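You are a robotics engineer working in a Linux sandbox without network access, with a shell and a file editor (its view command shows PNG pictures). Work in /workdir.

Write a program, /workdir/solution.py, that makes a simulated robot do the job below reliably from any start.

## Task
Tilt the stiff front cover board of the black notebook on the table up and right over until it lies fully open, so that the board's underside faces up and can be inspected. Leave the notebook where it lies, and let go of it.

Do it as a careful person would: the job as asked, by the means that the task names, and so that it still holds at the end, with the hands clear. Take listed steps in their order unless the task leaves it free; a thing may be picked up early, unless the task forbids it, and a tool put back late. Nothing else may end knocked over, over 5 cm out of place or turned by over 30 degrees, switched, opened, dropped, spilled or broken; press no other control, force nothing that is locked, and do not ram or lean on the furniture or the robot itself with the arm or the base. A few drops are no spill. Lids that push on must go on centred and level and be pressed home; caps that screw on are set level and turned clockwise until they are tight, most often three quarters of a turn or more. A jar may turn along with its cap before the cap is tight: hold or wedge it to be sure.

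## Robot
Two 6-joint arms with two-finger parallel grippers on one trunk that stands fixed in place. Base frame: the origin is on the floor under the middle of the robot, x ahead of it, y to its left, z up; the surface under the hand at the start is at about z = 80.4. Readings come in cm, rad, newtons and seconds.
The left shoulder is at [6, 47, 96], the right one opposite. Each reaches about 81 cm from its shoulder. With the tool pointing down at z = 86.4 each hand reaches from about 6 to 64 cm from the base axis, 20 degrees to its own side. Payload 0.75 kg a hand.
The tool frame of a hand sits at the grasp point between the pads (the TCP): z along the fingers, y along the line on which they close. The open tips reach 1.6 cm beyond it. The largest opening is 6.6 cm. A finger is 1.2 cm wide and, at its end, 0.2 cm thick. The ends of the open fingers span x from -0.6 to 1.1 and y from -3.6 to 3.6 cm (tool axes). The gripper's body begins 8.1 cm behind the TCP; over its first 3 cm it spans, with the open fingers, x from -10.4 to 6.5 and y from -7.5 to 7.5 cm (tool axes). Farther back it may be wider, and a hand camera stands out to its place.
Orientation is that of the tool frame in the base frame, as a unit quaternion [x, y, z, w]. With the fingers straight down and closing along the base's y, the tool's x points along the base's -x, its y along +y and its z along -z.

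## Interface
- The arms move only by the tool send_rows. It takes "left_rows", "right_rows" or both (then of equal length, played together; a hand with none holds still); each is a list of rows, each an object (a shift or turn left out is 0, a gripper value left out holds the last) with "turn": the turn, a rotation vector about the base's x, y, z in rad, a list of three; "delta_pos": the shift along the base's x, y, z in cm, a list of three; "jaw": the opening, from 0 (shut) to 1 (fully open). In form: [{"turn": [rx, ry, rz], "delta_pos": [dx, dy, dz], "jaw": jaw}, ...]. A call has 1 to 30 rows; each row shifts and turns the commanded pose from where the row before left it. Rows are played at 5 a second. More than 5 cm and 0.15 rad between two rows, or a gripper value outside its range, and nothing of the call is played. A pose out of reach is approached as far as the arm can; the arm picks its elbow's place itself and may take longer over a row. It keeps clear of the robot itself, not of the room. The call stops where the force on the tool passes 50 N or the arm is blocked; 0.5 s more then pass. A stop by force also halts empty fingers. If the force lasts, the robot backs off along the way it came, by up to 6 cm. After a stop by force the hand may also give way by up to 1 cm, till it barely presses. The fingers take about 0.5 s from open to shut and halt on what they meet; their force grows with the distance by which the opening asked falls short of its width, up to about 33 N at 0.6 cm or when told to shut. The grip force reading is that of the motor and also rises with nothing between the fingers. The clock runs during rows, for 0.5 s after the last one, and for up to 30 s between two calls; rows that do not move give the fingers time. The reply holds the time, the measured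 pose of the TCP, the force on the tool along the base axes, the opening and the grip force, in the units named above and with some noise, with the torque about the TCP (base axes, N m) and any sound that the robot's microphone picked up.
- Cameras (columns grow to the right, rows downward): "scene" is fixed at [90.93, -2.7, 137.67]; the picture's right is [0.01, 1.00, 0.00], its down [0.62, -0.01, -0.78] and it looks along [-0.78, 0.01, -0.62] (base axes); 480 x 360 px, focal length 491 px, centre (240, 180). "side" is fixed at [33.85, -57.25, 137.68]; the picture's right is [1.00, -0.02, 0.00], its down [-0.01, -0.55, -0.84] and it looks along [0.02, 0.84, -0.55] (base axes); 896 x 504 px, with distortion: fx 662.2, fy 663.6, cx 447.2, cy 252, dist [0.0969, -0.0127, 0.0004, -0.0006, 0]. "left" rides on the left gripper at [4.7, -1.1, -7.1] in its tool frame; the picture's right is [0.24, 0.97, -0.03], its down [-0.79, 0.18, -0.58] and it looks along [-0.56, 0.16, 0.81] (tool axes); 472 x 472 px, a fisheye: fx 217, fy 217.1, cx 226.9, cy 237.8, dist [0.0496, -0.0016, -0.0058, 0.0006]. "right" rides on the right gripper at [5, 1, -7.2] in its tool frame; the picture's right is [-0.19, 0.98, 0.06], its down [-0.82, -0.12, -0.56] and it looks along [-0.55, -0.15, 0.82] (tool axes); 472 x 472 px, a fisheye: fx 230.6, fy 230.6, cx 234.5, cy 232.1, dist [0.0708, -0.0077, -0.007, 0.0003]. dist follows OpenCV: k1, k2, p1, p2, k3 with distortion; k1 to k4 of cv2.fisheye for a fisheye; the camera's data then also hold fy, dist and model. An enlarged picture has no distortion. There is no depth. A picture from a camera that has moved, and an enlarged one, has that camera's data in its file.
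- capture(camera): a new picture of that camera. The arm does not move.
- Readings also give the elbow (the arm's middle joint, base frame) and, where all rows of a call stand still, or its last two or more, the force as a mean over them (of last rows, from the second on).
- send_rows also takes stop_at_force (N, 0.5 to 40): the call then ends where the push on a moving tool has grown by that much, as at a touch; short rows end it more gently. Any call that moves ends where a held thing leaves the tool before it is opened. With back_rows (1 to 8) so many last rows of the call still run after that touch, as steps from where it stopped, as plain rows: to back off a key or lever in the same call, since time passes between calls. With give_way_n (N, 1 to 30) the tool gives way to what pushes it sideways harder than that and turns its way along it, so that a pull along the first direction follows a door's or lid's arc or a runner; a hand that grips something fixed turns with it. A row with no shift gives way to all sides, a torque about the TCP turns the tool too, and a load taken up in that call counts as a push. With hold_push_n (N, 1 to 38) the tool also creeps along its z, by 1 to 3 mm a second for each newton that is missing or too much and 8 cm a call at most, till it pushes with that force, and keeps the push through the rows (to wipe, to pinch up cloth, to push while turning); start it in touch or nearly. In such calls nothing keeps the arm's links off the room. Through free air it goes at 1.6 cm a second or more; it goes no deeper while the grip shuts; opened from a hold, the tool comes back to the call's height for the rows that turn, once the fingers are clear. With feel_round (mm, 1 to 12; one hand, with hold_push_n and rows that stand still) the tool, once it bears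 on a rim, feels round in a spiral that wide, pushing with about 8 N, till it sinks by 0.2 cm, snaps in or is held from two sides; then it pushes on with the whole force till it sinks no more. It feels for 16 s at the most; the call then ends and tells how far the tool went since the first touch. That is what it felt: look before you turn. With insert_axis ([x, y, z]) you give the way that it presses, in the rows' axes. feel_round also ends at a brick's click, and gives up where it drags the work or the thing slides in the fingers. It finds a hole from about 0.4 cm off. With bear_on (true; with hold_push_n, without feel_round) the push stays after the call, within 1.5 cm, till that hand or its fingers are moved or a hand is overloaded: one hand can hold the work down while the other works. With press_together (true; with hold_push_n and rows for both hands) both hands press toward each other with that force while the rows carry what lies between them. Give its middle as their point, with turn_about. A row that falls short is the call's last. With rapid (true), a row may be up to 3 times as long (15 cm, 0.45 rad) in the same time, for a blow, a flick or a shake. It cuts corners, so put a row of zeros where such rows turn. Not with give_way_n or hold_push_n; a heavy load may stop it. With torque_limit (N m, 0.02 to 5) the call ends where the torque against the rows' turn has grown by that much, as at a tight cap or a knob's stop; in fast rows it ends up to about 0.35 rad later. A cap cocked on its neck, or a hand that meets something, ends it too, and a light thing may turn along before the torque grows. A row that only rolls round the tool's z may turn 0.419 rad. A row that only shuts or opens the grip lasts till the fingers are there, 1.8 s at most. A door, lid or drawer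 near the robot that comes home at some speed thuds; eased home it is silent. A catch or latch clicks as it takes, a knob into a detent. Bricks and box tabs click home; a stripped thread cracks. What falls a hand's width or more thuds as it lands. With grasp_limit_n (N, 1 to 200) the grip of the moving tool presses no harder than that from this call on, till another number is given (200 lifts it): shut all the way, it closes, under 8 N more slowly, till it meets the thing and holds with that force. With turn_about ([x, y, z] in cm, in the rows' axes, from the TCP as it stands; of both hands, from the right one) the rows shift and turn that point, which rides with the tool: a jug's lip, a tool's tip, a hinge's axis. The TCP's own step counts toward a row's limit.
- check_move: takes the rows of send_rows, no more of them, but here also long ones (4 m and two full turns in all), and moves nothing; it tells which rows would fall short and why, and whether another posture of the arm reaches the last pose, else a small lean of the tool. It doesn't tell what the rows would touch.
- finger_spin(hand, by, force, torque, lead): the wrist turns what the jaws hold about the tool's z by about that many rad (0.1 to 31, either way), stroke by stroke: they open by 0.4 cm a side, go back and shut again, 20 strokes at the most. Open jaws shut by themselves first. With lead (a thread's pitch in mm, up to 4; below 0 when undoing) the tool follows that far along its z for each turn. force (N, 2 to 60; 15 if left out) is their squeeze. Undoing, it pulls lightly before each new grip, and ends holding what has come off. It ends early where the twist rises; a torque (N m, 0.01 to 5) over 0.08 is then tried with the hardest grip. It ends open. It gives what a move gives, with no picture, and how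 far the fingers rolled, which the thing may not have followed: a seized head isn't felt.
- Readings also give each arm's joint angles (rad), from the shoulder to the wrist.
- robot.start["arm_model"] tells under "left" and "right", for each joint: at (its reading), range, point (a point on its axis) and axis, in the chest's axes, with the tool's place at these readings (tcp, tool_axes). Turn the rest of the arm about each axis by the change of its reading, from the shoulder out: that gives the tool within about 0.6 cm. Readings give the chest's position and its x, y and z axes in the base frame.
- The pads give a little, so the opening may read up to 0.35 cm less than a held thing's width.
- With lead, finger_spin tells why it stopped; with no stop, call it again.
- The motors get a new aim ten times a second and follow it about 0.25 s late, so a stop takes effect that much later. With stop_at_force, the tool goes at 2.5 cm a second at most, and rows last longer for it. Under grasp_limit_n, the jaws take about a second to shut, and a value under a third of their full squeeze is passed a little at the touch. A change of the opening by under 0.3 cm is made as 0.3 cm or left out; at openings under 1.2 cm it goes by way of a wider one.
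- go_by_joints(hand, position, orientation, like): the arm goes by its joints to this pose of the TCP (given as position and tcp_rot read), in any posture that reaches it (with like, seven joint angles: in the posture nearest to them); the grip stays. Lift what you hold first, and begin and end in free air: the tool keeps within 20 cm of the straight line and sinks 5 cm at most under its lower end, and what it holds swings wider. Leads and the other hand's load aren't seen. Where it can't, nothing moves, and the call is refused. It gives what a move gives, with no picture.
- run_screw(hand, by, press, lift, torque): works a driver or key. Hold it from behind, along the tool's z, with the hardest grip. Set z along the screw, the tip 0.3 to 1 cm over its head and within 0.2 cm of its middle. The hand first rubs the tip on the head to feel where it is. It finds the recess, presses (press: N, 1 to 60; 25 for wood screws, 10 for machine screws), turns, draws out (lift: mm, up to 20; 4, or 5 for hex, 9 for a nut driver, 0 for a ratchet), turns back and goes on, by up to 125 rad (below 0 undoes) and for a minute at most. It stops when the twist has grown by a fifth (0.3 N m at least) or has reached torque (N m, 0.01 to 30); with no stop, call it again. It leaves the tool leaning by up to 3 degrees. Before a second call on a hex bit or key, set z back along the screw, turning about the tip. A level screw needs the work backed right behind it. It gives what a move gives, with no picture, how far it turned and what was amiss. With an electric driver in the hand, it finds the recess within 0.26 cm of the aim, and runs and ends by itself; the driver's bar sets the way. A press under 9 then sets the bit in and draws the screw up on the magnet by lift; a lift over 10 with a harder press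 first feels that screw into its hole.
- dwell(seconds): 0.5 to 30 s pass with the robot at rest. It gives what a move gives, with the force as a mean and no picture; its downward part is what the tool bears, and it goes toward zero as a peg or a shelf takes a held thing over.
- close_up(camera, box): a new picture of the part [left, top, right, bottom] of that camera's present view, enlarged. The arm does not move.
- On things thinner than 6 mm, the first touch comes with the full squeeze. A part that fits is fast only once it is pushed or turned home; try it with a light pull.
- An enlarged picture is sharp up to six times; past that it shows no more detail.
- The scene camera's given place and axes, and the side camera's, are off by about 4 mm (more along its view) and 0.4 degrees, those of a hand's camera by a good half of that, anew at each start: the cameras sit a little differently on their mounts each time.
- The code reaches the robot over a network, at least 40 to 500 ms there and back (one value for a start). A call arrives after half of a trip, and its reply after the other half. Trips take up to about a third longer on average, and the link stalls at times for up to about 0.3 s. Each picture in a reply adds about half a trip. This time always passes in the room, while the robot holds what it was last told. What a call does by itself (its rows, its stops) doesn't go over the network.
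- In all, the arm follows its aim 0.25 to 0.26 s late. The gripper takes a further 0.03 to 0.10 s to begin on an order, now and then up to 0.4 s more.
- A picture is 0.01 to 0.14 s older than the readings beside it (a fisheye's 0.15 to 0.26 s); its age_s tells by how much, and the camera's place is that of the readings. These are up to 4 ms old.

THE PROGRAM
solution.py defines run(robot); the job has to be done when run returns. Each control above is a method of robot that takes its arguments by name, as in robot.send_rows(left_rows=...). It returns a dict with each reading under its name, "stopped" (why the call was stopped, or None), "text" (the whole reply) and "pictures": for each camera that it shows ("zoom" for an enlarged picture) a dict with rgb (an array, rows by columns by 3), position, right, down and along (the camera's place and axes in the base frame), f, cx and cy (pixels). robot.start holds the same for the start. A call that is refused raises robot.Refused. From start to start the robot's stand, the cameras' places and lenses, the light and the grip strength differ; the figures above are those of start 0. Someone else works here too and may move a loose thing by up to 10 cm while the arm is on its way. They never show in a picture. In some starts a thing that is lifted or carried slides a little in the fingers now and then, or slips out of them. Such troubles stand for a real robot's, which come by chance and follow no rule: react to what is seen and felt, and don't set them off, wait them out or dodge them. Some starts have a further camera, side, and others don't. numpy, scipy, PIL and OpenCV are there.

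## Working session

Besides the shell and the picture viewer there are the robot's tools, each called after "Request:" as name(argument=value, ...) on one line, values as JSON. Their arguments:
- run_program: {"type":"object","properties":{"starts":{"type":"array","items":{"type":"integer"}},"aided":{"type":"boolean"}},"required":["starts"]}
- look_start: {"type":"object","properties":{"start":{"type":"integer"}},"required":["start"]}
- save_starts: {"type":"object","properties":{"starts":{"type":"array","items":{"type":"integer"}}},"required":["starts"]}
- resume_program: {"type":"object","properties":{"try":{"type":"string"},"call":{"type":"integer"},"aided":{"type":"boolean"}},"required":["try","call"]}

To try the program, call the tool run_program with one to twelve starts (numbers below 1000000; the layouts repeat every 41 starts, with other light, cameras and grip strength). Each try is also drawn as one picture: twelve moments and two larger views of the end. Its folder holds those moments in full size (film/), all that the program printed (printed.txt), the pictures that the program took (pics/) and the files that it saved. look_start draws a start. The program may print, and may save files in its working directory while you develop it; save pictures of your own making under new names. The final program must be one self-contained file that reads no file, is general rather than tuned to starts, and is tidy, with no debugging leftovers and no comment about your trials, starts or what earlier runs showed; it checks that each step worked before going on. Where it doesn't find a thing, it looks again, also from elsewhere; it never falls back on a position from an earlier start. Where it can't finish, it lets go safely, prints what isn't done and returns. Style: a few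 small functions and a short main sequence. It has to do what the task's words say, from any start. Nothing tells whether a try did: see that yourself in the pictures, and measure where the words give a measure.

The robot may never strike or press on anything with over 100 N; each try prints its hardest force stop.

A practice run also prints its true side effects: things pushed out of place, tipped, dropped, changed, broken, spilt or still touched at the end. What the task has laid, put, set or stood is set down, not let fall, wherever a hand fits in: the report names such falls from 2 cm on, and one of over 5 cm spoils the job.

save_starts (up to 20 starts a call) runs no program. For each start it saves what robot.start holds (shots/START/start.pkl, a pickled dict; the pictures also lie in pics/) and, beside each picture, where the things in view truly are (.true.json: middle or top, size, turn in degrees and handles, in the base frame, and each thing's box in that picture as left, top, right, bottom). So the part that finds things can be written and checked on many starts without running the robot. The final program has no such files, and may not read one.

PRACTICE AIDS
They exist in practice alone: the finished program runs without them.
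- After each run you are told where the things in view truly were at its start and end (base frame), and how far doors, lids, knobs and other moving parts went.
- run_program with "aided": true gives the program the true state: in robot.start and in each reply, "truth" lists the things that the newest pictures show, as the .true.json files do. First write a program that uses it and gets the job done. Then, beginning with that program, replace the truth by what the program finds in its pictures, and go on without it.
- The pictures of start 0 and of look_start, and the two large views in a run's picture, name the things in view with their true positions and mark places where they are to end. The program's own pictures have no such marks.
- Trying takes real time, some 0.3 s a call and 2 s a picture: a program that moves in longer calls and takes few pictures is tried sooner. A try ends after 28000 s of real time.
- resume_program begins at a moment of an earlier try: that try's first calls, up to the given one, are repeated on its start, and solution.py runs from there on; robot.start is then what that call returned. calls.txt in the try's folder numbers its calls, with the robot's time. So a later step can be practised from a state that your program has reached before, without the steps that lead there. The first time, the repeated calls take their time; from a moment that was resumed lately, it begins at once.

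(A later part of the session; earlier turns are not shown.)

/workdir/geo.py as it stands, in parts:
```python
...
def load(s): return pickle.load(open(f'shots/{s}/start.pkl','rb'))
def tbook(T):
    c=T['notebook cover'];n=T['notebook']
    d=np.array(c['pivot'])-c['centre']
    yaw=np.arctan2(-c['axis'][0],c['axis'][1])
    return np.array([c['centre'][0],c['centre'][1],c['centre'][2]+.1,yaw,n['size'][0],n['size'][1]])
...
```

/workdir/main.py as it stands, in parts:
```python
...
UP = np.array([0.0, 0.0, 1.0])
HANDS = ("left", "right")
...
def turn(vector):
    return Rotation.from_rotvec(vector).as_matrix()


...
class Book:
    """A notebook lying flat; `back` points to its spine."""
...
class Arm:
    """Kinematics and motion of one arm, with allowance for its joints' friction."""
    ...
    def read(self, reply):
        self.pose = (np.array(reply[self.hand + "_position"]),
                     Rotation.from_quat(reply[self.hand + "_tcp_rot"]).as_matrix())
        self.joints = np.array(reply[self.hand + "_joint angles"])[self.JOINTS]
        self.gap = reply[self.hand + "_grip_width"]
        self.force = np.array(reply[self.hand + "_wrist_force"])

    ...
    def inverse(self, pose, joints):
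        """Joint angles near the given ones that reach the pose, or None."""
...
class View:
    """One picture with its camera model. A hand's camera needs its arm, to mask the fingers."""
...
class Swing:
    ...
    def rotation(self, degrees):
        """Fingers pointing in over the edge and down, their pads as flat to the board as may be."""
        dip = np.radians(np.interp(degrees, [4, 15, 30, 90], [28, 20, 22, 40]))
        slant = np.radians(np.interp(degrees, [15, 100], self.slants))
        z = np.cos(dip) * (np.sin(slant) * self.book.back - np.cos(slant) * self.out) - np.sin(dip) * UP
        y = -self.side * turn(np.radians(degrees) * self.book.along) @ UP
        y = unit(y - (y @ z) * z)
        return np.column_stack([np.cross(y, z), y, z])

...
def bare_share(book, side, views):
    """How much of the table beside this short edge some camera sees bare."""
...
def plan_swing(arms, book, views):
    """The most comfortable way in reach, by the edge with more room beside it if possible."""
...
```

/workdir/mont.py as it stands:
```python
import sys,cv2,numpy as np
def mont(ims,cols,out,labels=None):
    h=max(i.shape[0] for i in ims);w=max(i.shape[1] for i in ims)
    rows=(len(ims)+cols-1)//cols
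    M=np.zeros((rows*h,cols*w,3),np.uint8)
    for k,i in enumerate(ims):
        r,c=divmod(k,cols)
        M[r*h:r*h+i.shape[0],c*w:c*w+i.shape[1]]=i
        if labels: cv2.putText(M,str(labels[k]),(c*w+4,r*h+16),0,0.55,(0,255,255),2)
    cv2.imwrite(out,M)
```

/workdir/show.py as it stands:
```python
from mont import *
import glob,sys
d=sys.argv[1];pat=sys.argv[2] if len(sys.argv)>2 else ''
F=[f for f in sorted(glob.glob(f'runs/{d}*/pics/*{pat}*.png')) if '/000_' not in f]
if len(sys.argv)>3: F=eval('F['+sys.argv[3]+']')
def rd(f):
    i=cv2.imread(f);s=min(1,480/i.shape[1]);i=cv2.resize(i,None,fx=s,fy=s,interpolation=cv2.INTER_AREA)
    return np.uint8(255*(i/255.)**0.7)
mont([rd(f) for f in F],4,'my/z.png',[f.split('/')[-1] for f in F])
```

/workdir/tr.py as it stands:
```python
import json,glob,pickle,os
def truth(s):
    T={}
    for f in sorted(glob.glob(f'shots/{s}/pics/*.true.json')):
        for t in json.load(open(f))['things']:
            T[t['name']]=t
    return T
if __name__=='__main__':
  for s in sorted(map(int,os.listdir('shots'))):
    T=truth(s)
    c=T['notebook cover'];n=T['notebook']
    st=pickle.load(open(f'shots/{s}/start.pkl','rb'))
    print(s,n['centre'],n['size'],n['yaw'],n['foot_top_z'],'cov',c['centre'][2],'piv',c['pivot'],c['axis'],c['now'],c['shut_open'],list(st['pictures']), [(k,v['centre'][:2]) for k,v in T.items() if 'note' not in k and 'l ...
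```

```bash
cd /workdir && python3 - <<'EOF'
s=open('main.py').read()
s=s.replace("""        y = -self.side * turn(np.radians(degrees) * self.book.along) @ UP
""","""        roll = np.radians(np.interp(degrees, [0, 120, 180], [0, 120, 155]))
        y = -self.side * turn(roll * self.book.along) @ UP
""")
open('main.py','w').write(s)
EOF
cat > t5.py <<'EOF'
from main import *
from geo import load,tbook
from tr import truth
import sys
np.set_printoptions(precision=2,suppress=True,linewidth=180)
class R:
    def check_move(s,**k): return {'text':''}
for s in range(41):
    r=R(); r.start=load(s); T=truth(s); b=tbook(T)
    book=Book(b[0],b[1],T['notebook']['foot_top_z'][0],b[3],b[4],b[5]/b[4])
    arms={h:Arm(r,h) for h in HANDS}
    for a in arms.values():
        sh=a.points[1]; a.pose=(sh + [26, -17 * np.sign(sh[1]), 13.0], np.diag([-1.0, 1.0, -1.0])); a.joints=a.inverse(a.pose,a.joints);a.aim=a.pose
    views=[View(p,arms.get(c)) for c,p in r.start['pictures'].items() if c in('scene','side')]
    try:
        sw=plan_swing(arms,book,views); print(s,book.values,sw.arm.hand,sw.side,sw.radii,sw.slants,[round(bare_share(book,k,views),2) for k in(1,-1)])
    except Setback as e: print(s,book.values,e)
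EOF
time python3 t5.py; cat main.py dbg.py > solution.py
```

```text
0 [40.   -0.1  80.4   0.04 15.5   1.35] left 1 (0.7, 0.6) (0, 25) [np.float64(0.96), np.float64(0.68)]
1 [31.5  -0.1  72.    0.12 14.3   1.36] left 1 (0.7, 0.6) (0, 25) [np.float64(0.98), np.float64(0.9)]
2 [40.4  67.4  76.4   0.01 15.9   1.36] left 1 (0.8, 0.35) (35, 55) [np.float64(0.9), np.float64(0.77)]
3 [35.5  -5.   75.9   0.04 15.3   1.35] left 1 (0.7, 0.6) (0, 25) [np.float64(0.96), np.float64(0.92)]
4 [38.8   3.9  82.   -0.03 16.2   1.36] left 1 (0.7, 0.6) (0, 25) [np.float64(0.94), np.float64(0.71)]
5 [42.6   5.7  81.9   0.09 15.1   1.36] left 1 (0.7, 0.6) (0, 25) [np.float64(0.98), np.float64(0.88)]
6 [40.1  -0.4  79.8  -0.02 15.1   1.36] left 1 (0.7, 0.6) (0, 25) [np.float64(0.98), np.float64(0.97)]
7 [30.8   2.2  74.3   0.11 15.6   1.35] left 1 (0.7, 0.6) (0, 25) [np.float64(0.98), np.float64(0.77)]
8 [43.    5.7  80.2  -0.12 17.1   1.35] left 1 (0.7, 0.6) (0, 25) [np.float64(0.94), np.float64(0.81)]
9 [41.8  -8.3  81.8  -0.11 15.7   1.36] right -1 (0.7, 0.6) (0, 25) [np.float64(0.98), np.float64(0.77)]
10 [37.3   3.5  84.2  -0.01 16.    1.35] left 1 (0.7, 0.6) (0, 25) [np.float64(0.94), np.float64(0.8)]
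11 [42.9  -7.2  80.7  -0.12 17.2   1.35] right -1 (0.7, 0.6) (0, 25) [np.float64(0.93), np.float64(0.77)]
12 [35.1   2.   72.9   0.02 14.5   1.35] left 1 (0.7, 0.6) (0, 25) [np.float64(0.98), np.float64(0.67)]
13 [31.7  -4.   72.9  -0.08 13.7   1.35] left 1 (0.7, 0.6) (0, 25) [np.float64(0.98), np.float64(0.71)]
14 [35.    7.3  75.5   0.09 15.    1.35] left 1 (0.7, 0.6) (0, 25) [np.float64(0.96), np.float64(0.86)]
15 [30.9   4.9  74.7   0.09 15.2   1.35] left 1 (0.7, 0.6) (0, 25) [np.float64(0.96), np.float64(0.69)]
16 [39.7   6.7  75.1   0.08 16.1   1.35] left 1 (0.7, 0.6) (0, 25) [np.float64(0.94), np.float64(0.61)]
17 [33.9  10.8  76.4  -0.   15.    1.36] left 1 (0.7, 0.6) (0, 25) [np.float64(0.93), np.float64(0.78)]
18 [37.3   4.6  74.1   0.06 15.5   1.35] left 1 (0.7, 0.6) (0, 25) [np.float64(0.99), np.float64(0.65)]
19 [33.2   5.3  75.1   0.11 15.4   1.35] left 1 (0.7, 0.6) (0, 25) [np.float64(0.99), np.float64(0.82)]
20 [41.8  -2.6  81.5  -0.1  16.7   1.36] left 1 (0.7, 0.6) (0, 25) [np.float64(0.99), np.float64(0.85)]
21 [33.5  -0.7  72.7  -0.01 14.3   1.35] left 1 (0.7, 0.6) (0, 25) [np.float64(0.97), np.float64(0.67)]
22 [43.4  -1.3  84.4  -0.1  17.3   1.36] right -1 (0.7, 0.6) (0, 25) [np.float64(0.96), np.float64(0.65)]
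23 [40.    0.   82.1  -0.03 16.8   1.35] left 1 (0.7, 0.6) (0, 25) [np.float64(0.97), np.float64(0.51)]
24 [37.1   1.   73.1  -0.09 13.9   1.35] right -1 (0.7, 0.6) (0, 25) [np.float64(0.96), np.float64(0.97)]
25 [43.9   4.2  82.6   0.05 16.5   1.36] left 1 (0.7, 0.6) (0, 25) [np.float64(0.97), np.float64(0.74)]
26 [42.1   4.8  81.4   0.03 17.4   1.36] left 1 (0.7, 0.6) (0, 25) [np.float64(0.88), np.float64(0.71)]
27 [38.8  -1.   74.7   0.08 14.5   1.36] left 1 (0.7, 0.6) (0, 25) [np.float64(0.97), np.float64(0.93)]
28 [38.1  -2.8  80.8  -0.02 15.4   1.36] left 1 (0.7, 0.6) (0, 25) [np.float64(0.98), np.float64(0.97)]
29 [40.7   5.7  82.3   0.06 15.    1.36] left 1 (0.7, 0.6) (0, 25) [np.float64(0.88), np.float64(0.75)]
30 [38.8   6.4  82.5   0.09 17.2   1.35] left 1 (0.7, 0.6) (0, 25) [np.float64(0.91), np.float64(0.69)]
31 [42.9  -0.3  82.7  -0.08 15.8   1.35] left 1 (0.7, 0.6) (0, 25) [np.float64(0.96), np.float64(0.77)]
32 [33.7  -0.3  71.9   0.02 13.3   1.35] left 1 (0.7, 0.6) (0, 25) [np.float64(0.97), np.float64(0.78)]
33 [40.3  -2.   83.1  -0.11 17.4   1.35] left 1 (0.7, 0.6) (0, 25) [np.float64(0.96), np.float64(0.64)]
34 [40.8  -0.1  82.9  -0.02 16.3   1.35] left 1 (0.7, 0.6) (0, 25) [np.float64(0.96), np.float64(0.58)]
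35 [42.8   1.1  82.1  -0.1  15.4   1.36] left 1 (0.7, 0.6) (0, 25) [np.float64(0.97), np.float64(0.88)]
36 [39.2   3.5  76.6   0.05 15.9   1.36] left 1 (0.7, 0.6) (0, 25) [np.float64(1.0), np.float64(0.84)]
37 [36.4   3.1  74.    0.03 13.9   1.36] left 1 (0.7, 0.6) (0, 25) [np.float64(0.97), np.float64(0.79)]
38 [40.7  -0.5  81.1   0.1  16.1   1.35] left 1 (0.7, 0.6) (0, 25) [np.float64(0.97), np.float64(0.81)]
39 [39.1  -2.2  82.8  -0.03 16.2   1.36] left 1 (0.7, 0.6) (0, 25) [np.float64(0.96), np.float64(0.85)]
40 [33.8  -2.4  74.   -0.02 13.7   1.36] left 1 (0.7, 0.6) (0, 25) [np.float64(0.98), np.float64(0.76)]
real	0m3.511s
user	0m3.385s
sys	0m0.189s
```

Request:
run_program(starts=[0], aided=true)

```text
start 0: the program ran to its end; ended at 81 s after 73 calls; force stops 0; side effects: none; picture: runs/009_start0/film.png
truly, at the start (base frame, cm): notebook cover middle [40.0, -0.1, 81.6], turned to -0.0 degrees (shut 0.0, open 180.0); notebook middle [40.0, -0.1, 81.0], turned -177.0 degrees; jewelry box lid middle [57.6, -31.5, 87.4], turned to -0.0 degrees (shut 0.0, open 102.0); jewelry box middle [57.7, -31.5, 83.5], turned 97.0 degrees; red bangle middle [60.7, 21.4, 81.1], turned 93.0 degrees
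truly, at the end (base frame, cm): notebook cover middle [55.7, -0.3, 81.5], turned to 179.4 degrees (shut 0.0, open 180.0); jewelry box lid middle [57.6, -31.5, 87.4], turned to -0.0 degrees (shut 0.0, open 102.0); jewelry box middle [57.7, -31.5, 83.5], turned 97.0 degrees; red bangle middle [60.7, 21.4, 81.1], turned 93.0 degrees; notebook middle [40.2, -0.8, 81.0], turned -178.0 degrees
truly, parts that move: notebook cover turns from 0 (shut) to 180 (open) degrees: -0 at the start, -0 to 179.4 on the way, 179.4 at the end; jewelry box lid turns from 0 (shut) to 102 (open) degrees: -0 at the start, -0 to -0 on the way, -0 at the end
```

View /workdir/runs/009_start0/film.png

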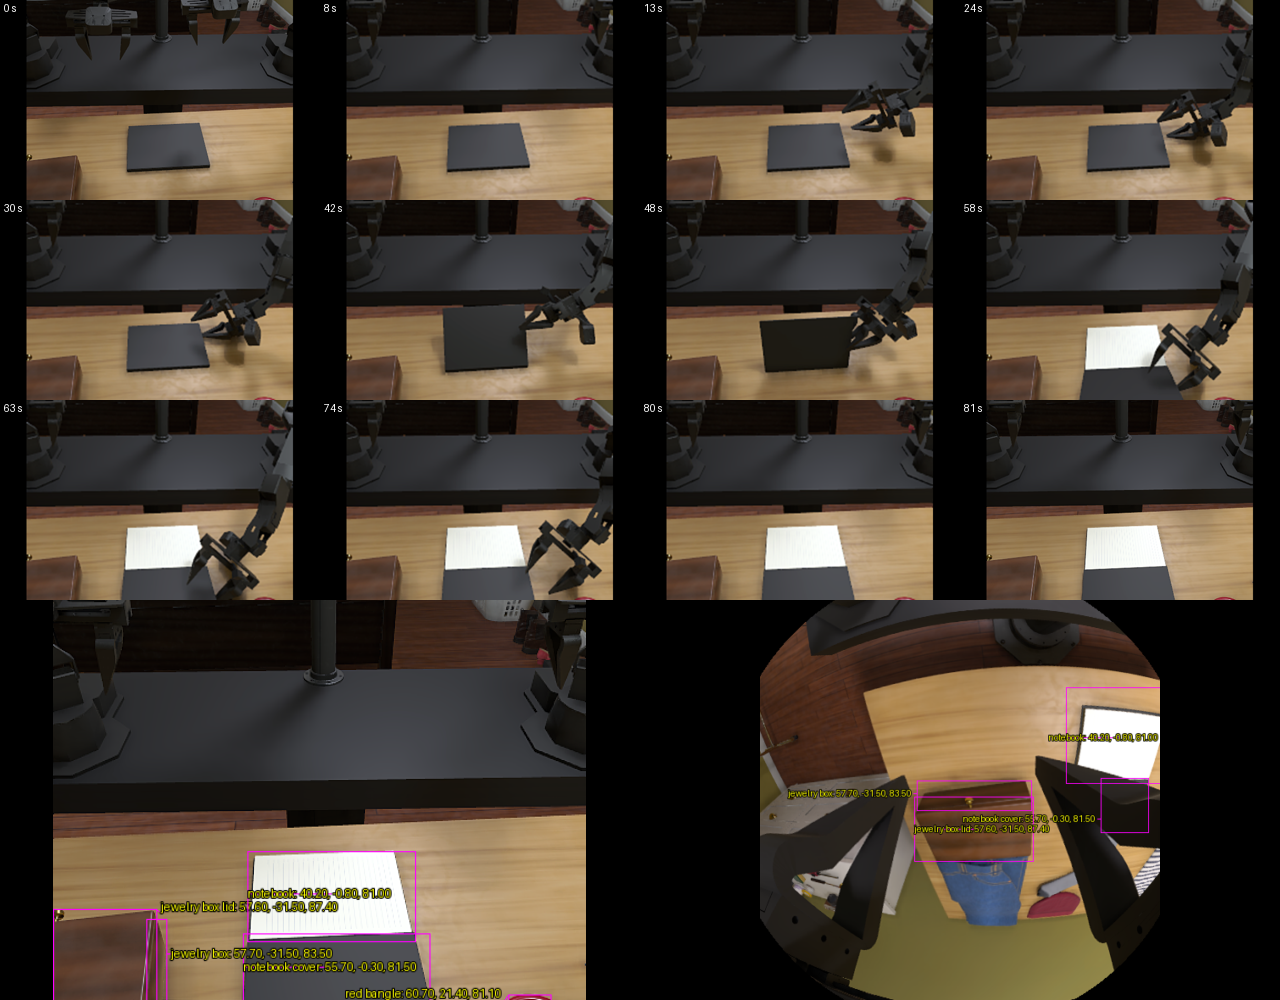

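```bash
cd /workdir && cat runs/009_start0/log.txt; python3 show.py 009 '' 4:
```

```text
found [39.43 -0.38 79.67  0.05 15.61  1.37]
4.5 travel left [ 32.01  29.98 109.  ] err [ 0.22 -0.4  -0.03] [ 0.58 -0.14  1.63  0.01  1.66  0.58] | -0.0 [47.7, 0.2, 81.5] -177.0
7.6 travel right [ 32.01 -30.02 109.  ] err [0.4  0.44 0.03] [ 0.58 -0.14  1.62  0.    1.66  0.57] | -0.0 [47.7, 0.2, 81.5] -177.0
check {'stopped': None, 'text': 'every row is in reach', 'every row is in reach': '', 'pictures': {}}
plan left 1 (0.7, 0.6) (0, 25)
11.2 travel left [36.1  13.04 95.33] err [-0.3  -0.06  0.66] [ 0.51  0.15  2.13  1.52  0.85 -0.56] | -0.0 [47.7, 0.2, 81.5] -177.0
aim [40.168, -0.327, 79.974, 0.049, 15.61, 1.37] [-1.42, 2.35, -1.24]
13.2 step bes2.5,4.0 err [ 0.15  0.15 -0.05] gap 6.61 F [ 4.2 -0.4  4.7] | -0.0 [47.7, 0.2, 81.5] -177.0
aim [39.983, -0.159, 79.895, 0.049, 15.61, 1.368] [-1.89, 2.32, -0.44]
15.1 step bes2,1.2 err [-0.18  0.36 -0.38] gap 6.61 F [-7.3  5.6  5.7] | -0.0 [47.7, 0.2, 81.5] -177.0
16.0 shift [36.56 12.61 84.18] gap 6.61 F [-5.7  3.7  6.7] | -0.0 [47.7, 0.2, 81.5] -177.0
16.8 shift [36.53 12.6  83.97] gap 6.57 F [-7.1  4.1  7.6] | -0.0 [47.7, 0.2, 81.5] -177.0
17.7 shift [36.55 12.6  83.94] gap 6.57 F [-8.4  8.8 12.7] | -0.0 [47.7, 0.2, 81.5] -177.0
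18.5 shift [36.58 12.63 83.9 ] gap 6.5 F [-10.7  13.8  16.1] | -0.0 [47.7, 0.2, 81.5] -177.0
aim [40.006, -0.128, 79.985, 0.049, 15.61, 1.367] [-1.87, 2.4, -0.11]
tip [ 0.03 -0.04  0.19]
20.1 step bes1.2,0.7 err [-0.23  0.23 -0.4 ] gap 6.61 F [-8.8  6.7  0.6] | -0.0 [47.7, 0.2, 81.5] -177.0
20.9 step bes1.2,0.7 err [-0.12  0.11 -0.29] gap 6.61 F [-8.8  5.5  0.7] | -0.0 [47.7, 0.2, 81.5] -177.0
21.8 step bes1.2,0.7 err [-0.07  0.07 -0.2 ] gap 6.61 F [-6.8  4.7 -0.3] | -0.0 [47.7, 0.2, 81.5] -177.0
22.8 step bes1.2,0.7 err [-0.14  0.04 -0.29] gap 6.61 F [ 9.2 -4.5 -7.5] | -0.0 [47.7, 0.2, 81.5] -177.0
23.9 step bes1.2,0.7 err [-0.06  0.13 -0.34] gap 6.61 F [-4.1  2.7 -5.4] | -0.0 [47.7, 0.2, 81.5] -177.0
24.7 step bes1.2,0.7 err [ 0.1   0.01 -0.14] gap 6.61 F [-3.1  1.4 -7.7] | -0.0 [47.7, 0.2, 81.5] -177.0
aim [39.956, -0.079, 80.033, 0.049, 15.61, 1.367] [-1.91, 2.32, -0.07]
26.1 step bes0.5,0.7 err [-0.01 -0.1   0.08] gap 6.61 F [-2.9  3.5 -8.2] | -0.0 [47.7, 0.2, 81.5] -177.0
27.3 step bes0.05,0.7 err [-0.01 -0.    0.19] gap 6.61 F [-9.3  6.8  5.1] | -0.0 [47.7, 0.2, 81.5] -177.0
28.2 step bes-0.35,0.7 err [ 0.09  0.09 -0.08] gap 6.61 F [-10.5   8.8   4.6] | -0.0 [47.7, 0.2, 81.5] -177.0
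29.6 step deg0 err [ 0.06  0.03 -0.1 ] gap 6.61 F [-2.6  3.6 -8.7] | -0.0 [47.7, 0.1, 81.5] -177.0
30.4 step deg2 err [-0.07 -0.06 -0.08] gap 6.61 F [-2.6  2.5 -9.8] | 1.3 [47.7, 0.1, 81.5] -177.0
31.5 step deg4 err [0.2  0.09 0.03] gap 6.61 F [-1.8  1.2 -9.1] | 3.5 [47.7, 0.1, 81.5] -177.0
33.0 step deg7 err [ 0.03  0.12 -0.18] gap 6.61 F [ 2.9 -3.4  4.8] | 5.5 [47.7, 0.1, 81.5] -177.0
34.2 step deg10 err [-0.08  0.12 -0.06] gap 6.61 F [-11.9   7.4   5.7] | 8.9 [47.7, 0.1, 81.5] -177.0
35.6 step deg15 err [-0.02 -0.14 -0.08] gap 6.61 F [-11.7   5.7   5.6] | 14.6 [47.7, 0.0, 81.5] -177.0
37.0 step deg20 err [-0.02  0.03 -0.13] gap 6.61 F [-3.2  1.7 -9.7] | 19.0 [47.7, 0.0, 81.5] -177.0
38.1 step deg26 err [-0.14 -0.17 -0.08] gap 6.61 F [-3.   3.3 -9.1] | 24.6 [47.7, 0.0, 81.5] -177.0
39.3 step deg32 err [-0.03 -0.13  0.06] gap 6.0 F [-2.   1.8 -9.4] | 31.2 [47.7, 0.0, 81.5] -177.0
40.4 step deg40 err [-0.12  0.02 -0.07] gap 5.32 F [-1.7  3.4 -9.5] | 38.1 [47.7, 0.0, 81.5] -177.0
41.6 step deg48 err [-0.06 -0.09  0.04] gap 4.52 F [-2.3  1.5 -9. ] | 46.3 [47.8, -0.3, 81.5] -177.0
43.1 step deg56 err [ 0.1   0.02 -0.1 ] gap 3.84 F [-1.7  1.6 -9.1] | 54.2 [47.8, -0.3, 81.5] -177.0
44.1 step deg64 err [-0.06 -0.09  0.03] gap 3.12 F [-3.2  3.4 -8. ] | 62.4 [47.8, -0.3, 81.5] -177.0
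45.6 step deg72 err [ 0.1  -0.06  0.1 ] gap 2.62 F [-11.6   9.2   2. ] | 71.4 [47.8, -0.3, 81.5] -177.0
46.6 step deg80 err [-0.15 -0.01  0.14] gap 2.62 F [-11.5   9.5   1.7] | 76.5 [47.8, -0.3, 81.5] -177.0
47.6 step deg88 err [ 0.05 -0.04  0.03] gap 2.62 F [-11.9   9.7   2.8] | 84.5 [47.8, -0.3, 81.5] -177.0
48.7 step deg96 err [-0.12  0.06 -0.12] gap 2.62 F [-13.   10.    2.2] | 90.8 [47.8, -0.3, 81.5] -177.0
50.2 step deg104 err [ 0.1  -0.   -0.07] gap 2.93 F [-9.3  6.7  4.1] | 106.7 [47.8, -0.3, 81.5] -177.0
51.8 step deg112 err [ 0.07  0.06 -0.03] gap 3.53 F [-13.4   8.9   2.3] | 112.6 [47.8, -0.3, 81.5] -177.0
52.9 step deg120 err [-0.06 -0.06  0.1 ] gap 3.84 F [-14.1   8.4   3.5] | 119.3 [47.8, -0.3, 81.5] -177.0
54.1 step deg128 err [-0.09  0.15 -0.19] gap 4.45 F [-14.5   7.9   4.8] | 128.9 [47.8, -0.3, 81.5] -177.0
55.4 step deg136 err [-0.19  0.01 -0.02] gap 5.05 F [-13.7   8.3   5. ] | 136.6 [47.8, -0.3, 81.5] -177.0
56.6 step deg144 err [-0.08  0.04 -0.17] gap 5.55 F [-13.9   9.8   3.5] | 146.2 [47.8, -0.4, 81.5] -177.0
58.2 step deg152 err [ 0.02 -0.17  0.06] gap 6.19 F [-16.2   9.5   3.1] | 154.2 [47.9, -0.5, 81.5] -178.0
59.8 step deg160 err [-0.01 -0.01 -0.09] gap 6.57 F [-14.4   8.9   5.6] | 163.3 [47.9, -0.5, 81.5] -178.0
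60.8 step deg166 err [-0.03  0.07 -0.15] gap 6.57 F [-14.5   7.9   5.2] | 170.5 [47.9, -0.5, 81.5] -178.0
61.7 shift [55.03  8.16 83.66] gap 6.57 F [-11.8   7.4   6. ] | 172.0 [47.9, -0.5, 81.5] -178.0
62.5 shift [55.1   8.11 83.55] gap 6.57 F [-14.2   9.3   7.2] | 172.7 [47.9, -0.5, 81.5] -178.0
63.4 shift [55.23  8.05 83.53] gap 6.57 F [-15.7  10.9   9.6] | 172.7 [47.9, -0.6, 81.5] -178.0
64.8 step deg166 err [-0.05 -0.02 -0.26] gap 6.57 F [ 5.1 -2.8 -5.3] | 172.7 [47.9, -0.6, 81.5] -178.0
65.6 step deg166 err [-0.06  0.01 -0.28] gap 6.54 F [ 5.2 -2.8 -5.1] | 172.9 [47.9, -0.6, 81.5] -178.0
66.5 step deg166 err [ 0.08 -0.03 -0.19] gap 6.57 F [13.9 -7.6 -7.7] | 173.2 [47.9, -0.6, 81.5] -178.0
67.7 step deg166 err [ 0.01 -0.05 -0.01] gap 6.57 F [ 16.4 -10.7  -9.3] | 174.9 [47.9, -0.6, 81.5] -178.0
69.0 step deg166 err [-0.04  0.04 -0.03] gap 6.57 F [ 16.1 -10.4  -9.6] | 179.4 [47.9, -0.6, 81.5] -178.0
70.2 step deg166 err [-0.02  0.09  0.17] gap 6.57 F [ 15.4 -10.8  -9.2] | 179.4 [47.9, -0.6, 81.5] -178.0
71.5 step deg166 err [ 0.06 -0.13  0.22] gap 6.57 F [ 15.4 -10.2  -9. ] | 179.4 [47.9, -0.6, 81.5] -178.0
72.9 step deg166 err [ 0.11 -0.18  0.04] gap 6.57 F [15.6 -8.4 -8.3] | 179.4 [47.9, -0.6, 81.5] -178.0
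74.2 step deg166 err [-0.   -0.21 -0.22] gap 6.57 F [-2.8 -0.2 -8.2] | 179.4 [47.9, -0.6, 81.5] -178.0
80.2 travel left [ 32.01  29.98 109.  ] err [ 0.36 -0.2   0.01] [ 0.57 -0.14  1.63  0.01  1.66  0.58] | 179.4 [47.9, -0.6, 81.5] -178.0
```

View /workdir/my/z.png

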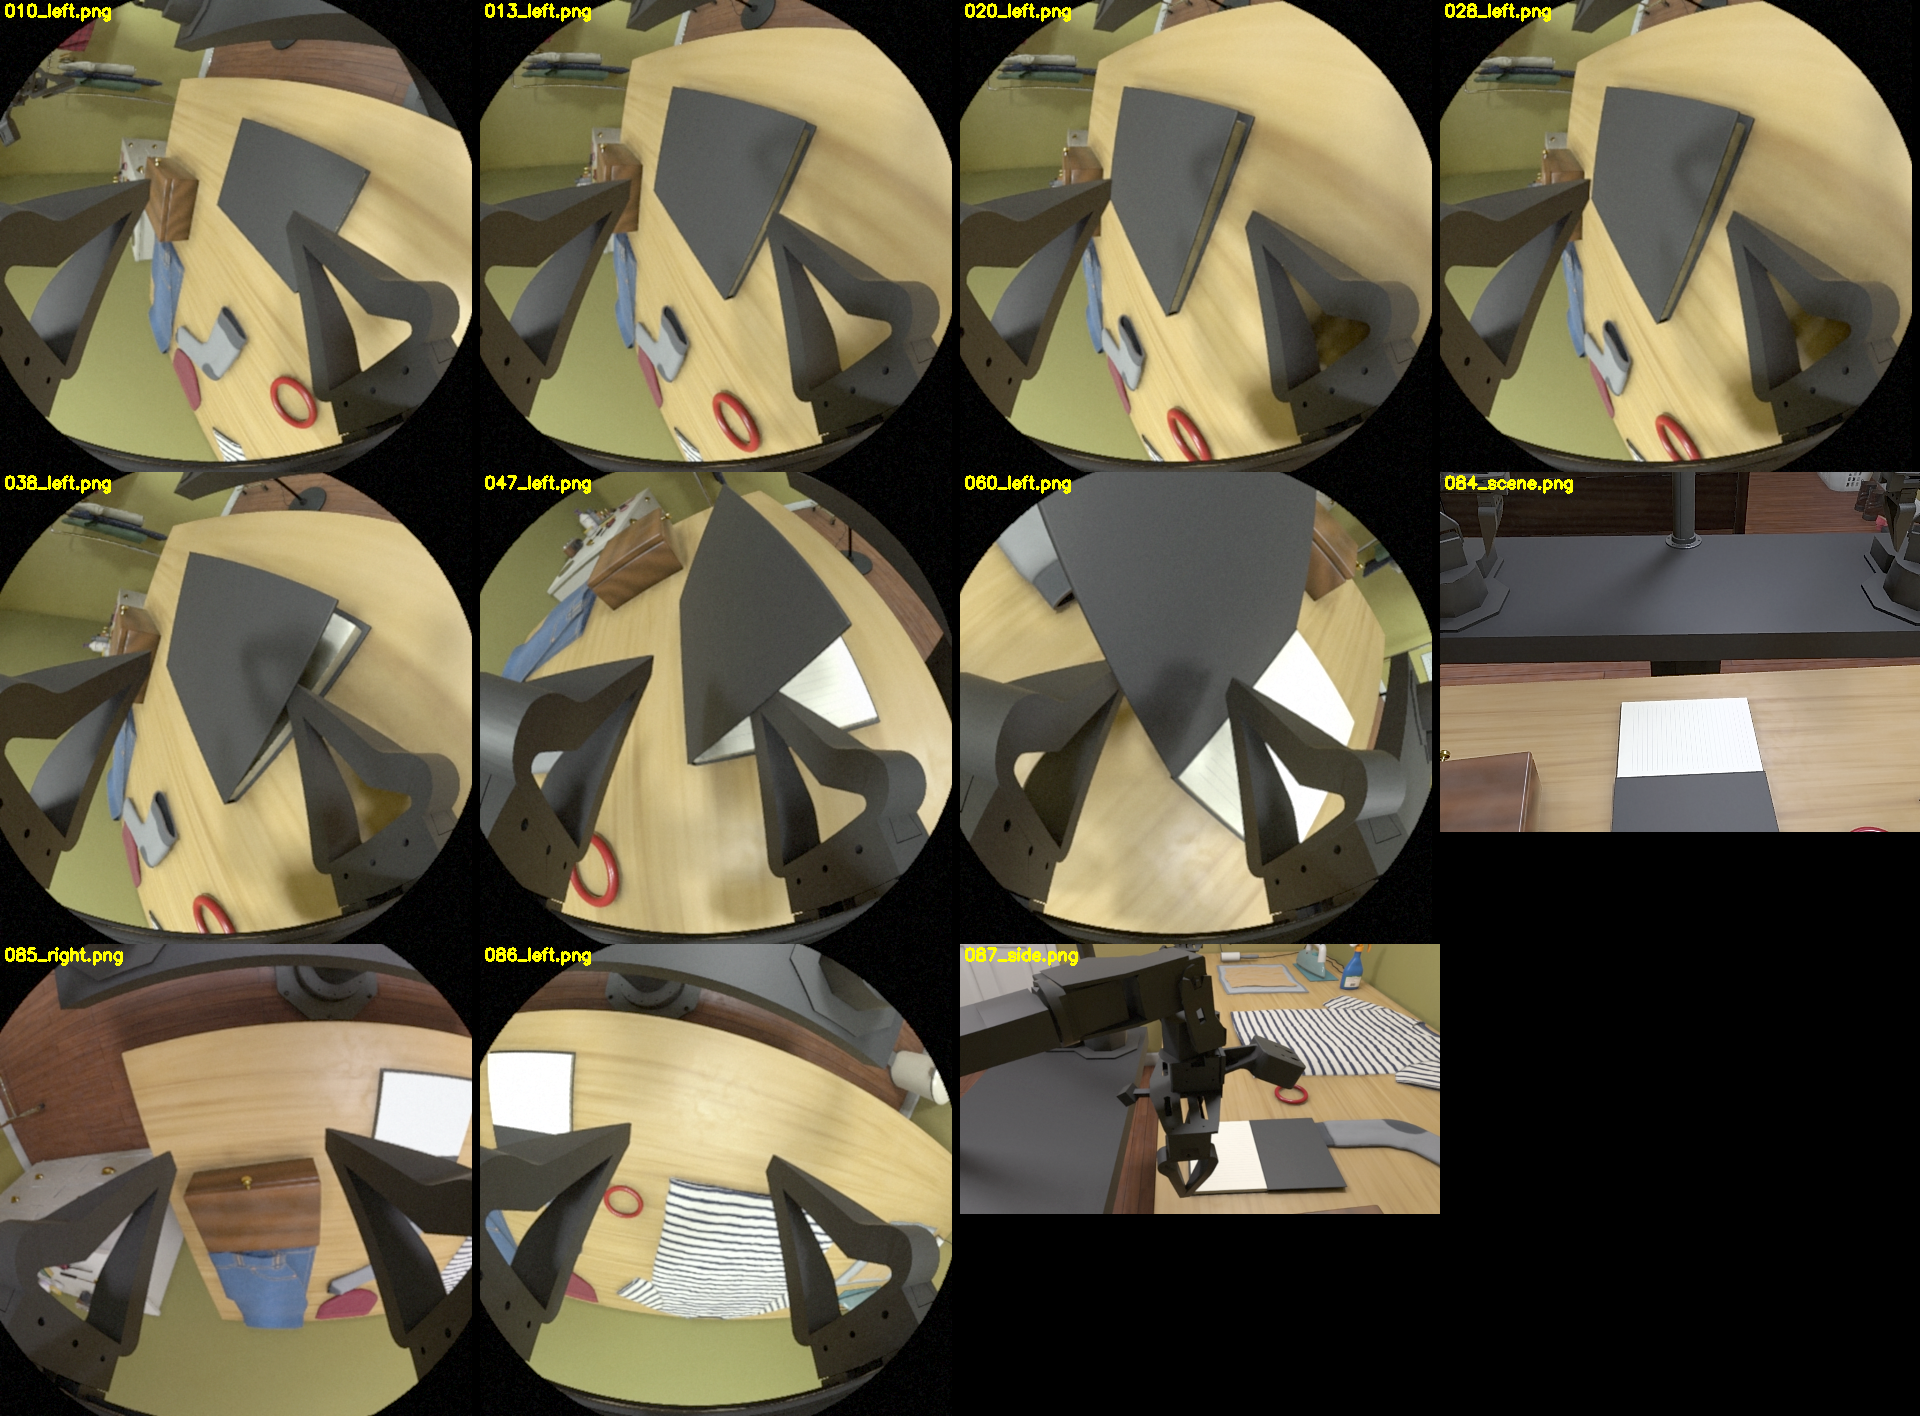

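Request:
run_program(starts=[1,2,7,11,22,32,9,26], aided=true)

```text
start 1: the program ran to its end; ended at 82 s after 76 calls; force stops 0; side effects: none; picture: runs/010_start1/film.png
truly, at the start (base frame, cm): notebook cover middle [31.5, -0.1, 73.1], turned to -0.0 degrees (shut 0.0, open 180.0); notebook middle [31.5, -0.1, 72.5], turned -173.0 degrees; red bangle middle [48.8, 20.6, 72.6], turned 97.0 degrees; jewelry box lid middle [52.5, -30.9, 78.3], turned to -0.0 degrees (shut 0.0, open 102.0); jewelry box middle [52.6, -30.9, 74.8], turned 82.0 degrees; gray sock middle [67.8, 3.8, 72.8], its own corners (two of the hem, then the upper outer ends) [[82.7, -6.7, 73.1], [70.4, 11.2, 72.8], [50.7, 9.4, 72.8], [51.5, 2.8, 73.1]], the middle of its top edge [73.4, 1.8, 72.3], 100% lying open
truly, at the end (base frame, cm): notebook cover middle [46.4, -0.7, 73.0], turned to 179.5 degrees (shut 0.0, open 180.0); jewelry box lid middle [52.5, -30.9, 78.3], turned to -0.0 degrees (shut 0.0, open 102.0); jewelry box middle [52.6, -30.9, 74.8], turned 82.0 degrees; red bangle middle [48.8, 20.6, 72.6], turned 97.0 degrees
truly, parts that move: notebook cover turns from 0 (shut) to 180 (open) degrees: -0 at the start, -0 to 179.5 on the way, 179.5 at the end; jewelry box lid turns from 0 (shut) to 102 (open) degrees: -0 at the start, -0 to -0 on the way, -0 at the end

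start 2: the program ran to its end; ended at 115 s after 77 calls; force stops 0; side effects: none; picture: runs/010_start2/film.png
truly, at the start (base frame, cm): notebook cover middle [40.4, 67.4, 77.7], turned to -0.0 degrees (shut 0.0, open 180.0); jewelry box lid middle [56.4, 37.2, 83.0], turned to -0.0 degrees (shut 0.0, open 102.0); jewelry box middle [56.4, 37.2, 79.3], turned 65.0 degrees; notebook middle [40.4, 67.4, 77.0], turned -179.0 degrees
truly, at the end (base frame, cm): notebook cover middle [55.7, 65.3, 77.5], turned to 179.9 degrees (shut 0.0, open 180.0); jewelry box lid middle [56.4, 37.2, 83.0], turned to -0.0 degrees (shut 0.0, open 102.0); jewelry box middle [56.4, 37.2, 79.3], turned 65.0 degrees
truly, parts that move: notebook cover turns from 0 (shut) to 180 (open) degrees: -0 at the start, -0 to 179.9 on the way, 179.9 at the end; jewelry box lid turns from 0 (shut) to 102 (open) degrees: -0 at the start, -0 to -0 on the way, -0 at the end; right table drawer slides from 0 (shut) to 320 (open) mm: 0 at the start, 0 to 0 on the way, 0 at the end

start 7: the program ran to its end; ended at 99 s after 83 calls; force stops 0; side effects: none; picture: runs/010_start7/film.png
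truly, at the start (base frame, cm): notebook cover middle [30.8, 2.2, 75.5], turned to -0.0 degrees (shut 0.0, open 180.0); jewelry box lid middle [46.4, -29.1, 80.8], turned to -0.0 degrees (shut 0.0, open 102.0); notebook middle [30.8, 2.2, 74.8], turned -174.0 degrees; jewelry box middle [46.5, -29.1, 77.2], turned 121.0 degrees; red bangle middle [48.8, 23.5, 74.9], turned 96.0 degrees
truly, at the end (base frame, cm): notebook cover middle [47.0, 2.2, 75.3], turned to 179.9 degrees (shut 0.0, open 180.0); jewelry box lid middle [46.4, -29.1, 80.8], turned to -0.0 degrees (shut 0.0, open 102.0); jewelry box middle [46.5, -29.1, 77.2], turned 121.0 degrees; red bangle middle [48.8, 23.5, 74.9], turned 96.0 degrees; notebook middle [31.4, 1.2, 74.8], turned -176.0 degrees
truly, parts that move: notebook cover turns from 0 (shut) to 180 (open) degrees: -0 at the start, -0 to 179.9 on the way, 179.9 at the end; jewelry box lid turns from 0 (shut) to 102 (open) degrees: -0 at the start, -0 to -0 on the way, -0 at the end

start 11: the program crashed; ended at 62 s after 57 calls; force stops 0; side effects: jewelry box lid is still touched; picture: runs/010_start11/film.png
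truly, at the start (base frame, cm): notebook cover middle [42.9, -7.2, 82.0], turned to -0.0 degrees (shut 0.0, open 180.0); notebook middle [42.9, -7.2, 81.3], turned 173.0 degrees; jewelry box lid middle [55.7, -40.4, 87.7], turned to -0.0 degrees (shut 0.0, open 102.0); red bangle middle [67.0, 10.8, 81.3], turned 83.0 degrees; right table drawer middle [46.0, -9.7, 69.3], slid to 3.15 (shut 0.0, open 34.2); jewelry box middle [55.7, -40.4, 83.8], turned 45.0 degrees
truly, at the end (base frame, cm): notebook cover middle [42.9, -7.2, 82.0], turned to -0.0 degrees (shut 0.0, open 180.0); notebook middle [42.9, -7.2, 81.3], turned 173.0 degrees; jewelry box lid middle [56.1, -39.8, 87.7], turned to -0.0 degrees (shut 0.0, open 102.0); jewelry box middle [56.1, -39.8, 83.8], turned 42.0 degrees; gray sock middle [83.2, -12.3, 81.5], its own corners (two of the hem, then the upper outer ends) [[96.7, -27.5, 81.9], [88.0, -5.0, 81.5], [66.1, -1.8, 81.5], [65.3, -9.2, 81.8]], the middle of its top edge [88.8, -16.0, 80.9], 100% lying open; right table drawer middle [46.0, -9.7, 69.3], slid to 3.15 (shut 0.0, open 34.2); red bangle middle [67.0, 10.8, 81.3], turned 83.0 degrees
truly, parts that move: notebook cover turns from 0 (shut) to 180 (open) degrees: -0 at the start, -0 to -0 on the way, -0 at the end; jewelry box lid turns from 0 (shut) to 102 (open) degrees: -0 at the start, -0 to -0 on the way, -0 at the end; right table drawer slides from 0 (shut) to 342 (open) mm: 31.5 at the start, 31.5 to 31.5 on the way, 31.5 at the end
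Traceback (most recent call last):
  File "solution.py", line 550, in run
    def run(robot): _run(_R(robot))
                    ~~~~^^^^^^^^^^^
  File "solution.py", line 511, in run
    lay_down(swing)
    ~~~~~~~~^^^^^^^
  File "solution.py", line 493, in lay_down
    arm.step(*swing.carrying(166))
    ~~~~~~~~^^^^^^^^^^^^^^^^^^^^^^
  File "solution.py", line 535, in g
    out = f(*a, **k); after(out, *a, **k); return out
  File "solution.py", line 151, in step
    self.send([self.pose_after(change + lead)], gap, stride)
    ~~~~~~~~~^^^^^^^^^^^^^^^^^^^^^^^^^^^^^^^^^^^^^^^^^^^^^^^
  File "solution.py", line 136, in send
    raise Setback(f"the {self.hand} arm was held up")
<run_path>.Setback: the right arm was held up

start 22: the program crashed; ended at 74 s after 64 calls; force stops 0; side effects: jewelry box lid is still touched; picture: runs/010_start22/film.png
truly, at the start (base frame, cm): notebook cover middle [43.4, -1.3, 85.7], turned to -0.0 degrees (shut 0.0, open 180.0); notebook middle [43.4, -1.3, 85.0], turned 174.0 degrees; jewelry box lid middle [57.2, -35.1, 91.6], turned to -0.0 degrees (shut 0.0, open 102.0); jewelry box middle [57.2, -35.1, 87.6], turned 97.0 degrees; red bangle middle [68.0, 17.6, 85.0], turned 84.0 degrees
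truly, at the end (base frame, cm): notebook cover middle [43.4, -1.3, 85.7], turned to -0.0 degrees (shut 0.0, open 180.0); notebook middle [43.4, -1.3, 85.0], turned 174.0 degrees; jewelry box lid middle [58.2, -35.1, 91.6], turned to -0.0 degrees (shut 0.0, open 102.0); jewelry box middle [58.2, -35.1, 87.6], turned 94.0 degrees; gray sock middle [85.1, -6.1, 85.2], its own corners (two of the hem, then the upper outer ends) [[99.2, -21.6, 85.6], [89.9, 1.6, 85.2], [67.3, 4.6, 85.2], [66.5, -3.1, 85.5]], the middle of its top edge [90.9, -9.8, 84.6], 100% lying open; red bangle middle [68.0, 17.6, 85.0], turned 84.0 degrees
truly, parts that move: notebook cover turns from 0 (shut) to 180 (open) degrees: -0 at the start, -0 to -0 on the way, -0 at the end; jewelry box lid turns from 0 (shut) to 102 (open) degrees: -0 at the start, -0 to -0 on the way, -0 at the end
Traceback (most recent call last):
  File "solution.py", line 550, in run
    def run(robot): _run(_R(robot))
                    ~~~~^^^^^^^^^^^
  File "solution.py", line 511, in run
    lay_down(swing)
    ~~~~~~~~^^^^^^^
  File "solution.py", line 494, in lay_down
    arm.touch_down(5.0)
    ~~~~~~~~~~~~~~^^^^^
  File "solution.py", line 169, in touch_down
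    self.shift(-0.3 * UP)
    ~~~~~~~~~~^^^^^^^^^^^
  File "solution.py", line 535, in g
    out = f(*a, **k); after(out, *a, **k); return out
  File "solution.py", line 145, in shift
    self.send([(self.aim[0] + offset, self.aim[1])], stride=stride)
    ~~~~~~~~~^^^^^^^^^^^^^^^^^^^^^^^^^^^^^^^^^^^^^^^^^^^^^^^^^^^^^^
  File "solution.py", line 136, in send
    raise Setback(f"the {self.hand} arm was held up")
<run_path>.Setback: the right arm was held up

start 32: the program ran to its end; ended at 78 s after 75 calls; force stops 0; side effects: none; picture: runs/010_start32/film.png
truly, at the start (base frame, cm): notebook cover middle [33.7, -0.3, 72.9], turned to -0.0 degrees (shut 0.0, open 180.0); jewelry box lid middle [50.7, -27.9, 78.2], turned to -0.0 degrees (shut 0.0, open 102.0); red bangle middle [52.8, 18.5, 72.5], turned 91.0 degrees; notebook middle [33.7, -0.3, 72.4], turned -179.0 degrees; jewelry box middle [50.7, -27.9, 74.7], turned 101.0 degrees; right table drawer middle [34.8, -2.1, 61.7], slid to 4.72 (shut 0.0, open 30.6); gray sock middle [70.0, 0.0, 72.7], its own corners (two of the hem, then the upper outer ends) [[83.7, -11.8, 72.9], [73.3, 7.1, 72.6], [53.6, 7.3, 72.7], [53.7, 0.7, 73.0]], the middle of its top edge [75.4, -2.5, 72.1], 100% lying open
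truly, at the end (base frame, cm): notebook cover middle [47.4, -1.8, 72.9], turned to 179.2 degrees (shut 0.0, open 180.0); jewelry box lid middle [50.7, -27.9, 78.2], turned to -0.0 degrees (shut 0.0, open 102.0); jewelry box middle [50.7, -27.9, 74.7], turned 101.0 degrees; red bangle middle [52.8, 18.5, 72.5], turned 91.0 degrees
truly, parts that move: notebook cover turns from 0 (shut) to 180 (open) degrees: -0 at the start, -0 to 179.2 on the way, 179.2 at the end; jewelry box lid turns from 0 (shut) to 102 (open) degrees: -0 at the start, -0 to -0 on the way, -0 at the end; right table drawer slides from 0 (shut) to 306 (open) mm: 47.2 at the start, 47.2 to 47.2 on the way, 47.2 at the end

start 9: the program crashed; ended at 61 s after 55 calls; force stops 1, the hardest at 50 N; side effects: notebook cover is still touched; picture: runs/010_start9/film.png
truly, at the start (base frame, cm): notebook cover middle [41.8, -8.3, 83.1], turned to -0.0 degrees (shut 0.0, open 180.0); notebook middle [41.8, -8.3, 82.4], turned 174.0 degrees; red bangle middle [66.1, 10.2, 82.5], turned 84.0 degrees; jewelry box lid middle [54.9, -40.0, 89.0], turned to -0.0 degrees (shut 0.0, open 102.0); jewelry box middle [54.9, -40.0, 85.0], turned 50.0 degrees
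truly, at the end (base frame, cm): notebook cover middle [56.9, -8.6, 87.0], turned to 148.1 degrees (shut 0.0, open 180.0); notebook middle [42.3, -7.7, 82.4], turned 176.0 degrees; jewelry box lid middle [55.4, -39.4, 89.0], turned to -0.0 degrees (shut 0.0, open 102.0); jewelry box middle [55.4, -39.4, 85.0], turned 47.0 degrees; gray sock middle [82.8, -13.1, 82.7], its own corners (two of the hem, then the upper outer ends) [[96.6, -28.4, 83.1], [87.5, -5.7, 82.6], [65.3, -2.6, 82.7], [64.5, -10.2, 83.0]], the middle of its top edge [88.5, -16.8, 82.1], 100% lying open; red bangle middle [66.1, 10.2, 82.5], turned 84.0 degrees
truly, parts that move: notebook cover turns from 0 (shut) to 180 (open) degrees: -0 at the start, -0 to 148.1 on the way, 148.1 at the end; jewelry box lid turns from 0 (shut) to 102 (open) degrees: -0 at the start, -0 to -0 on the way, -0 at the end
Traceback (most recent call last):
  File "solution.py", line 550, in run
    def run(robot): _run(_R(robot))
                    ~~~~^^^^^^^^^^^
  File "solution.py", line 511, in run
    lay_down(swing)
    ~~~~~~~~^^^^^^^
  File "solution.py", line 493, in lay_down
    arm.step(*swing.carrying(166))
    ~~~~~~~~^^^^^^^^^^^^^^^^^^^^^^
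  File "solution.py", line 535, in g
    out = f(*a, **k); after(out, *a, **k); return out
  File "solution.py", line 151, in step
    self.send([self.pose_after(change + lead)], gap, stride)
    ~~~~~~~~~^^^^^^^^^^^^^^^^^^^^^^^^^^^^^^^^^^^^^^^^^^^^^^^
  File "solution.py", line 136, in send
    raise Setback(f"the {self.hand} arm was held up")
<run_path>.Setback: the right arm was held up

start 26: the program ran to its end; ended at 118 s after 79 calls; force stops 0; side effects: none; picture: runs/010_start26/film.png
truly, at the start (base frame, cm): notebook cover middle [42.1, 4.8, 82.8], turned to -0.0 degrees (shut 0.0, open 180.0); notebook middle [42.1, 4.8, 82.0], turned -178.0 degrees; jewelry box lid middle [61.4, -24.8, 88.5], turned to -0.0 degrees (shut 0.0, open 102.0); jewelry box middle [61.5, -24.8, 84.6], turned 61.0 degrees; red bangle middle [63.4, 26.5, 82.1], turned 92.0 degrees
truly, at the end (base frame, cm): notebook cover middle [60.0, 3.7, 82.6], turned to 180.0 degrees (shut 0.0, open 180.0); jewelry box lid middle [61.4, -24.8, 88.5], turned to -0.0 degrees (shut 0.0, open 102.0); notebook middle [42.6, 3.6, 82.0], turned -180.0 degrees; jewelry box middle [61.5, -24.8, 84.6], turned 61.0 degrees; red bangle middle [63.4, 26.5, 82.1], turned 92.0 degrees
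truly, parts that move: notebook cover turns from 0 (shut) to 180 (open) degrees: -0 at the start, -0 to 180 on the way, 180 at the end; jewelry box lid turns from 0 (shut) to 102 (open) degrees: -0 at the start, -0 to -0 on the way, -0 at the end
```

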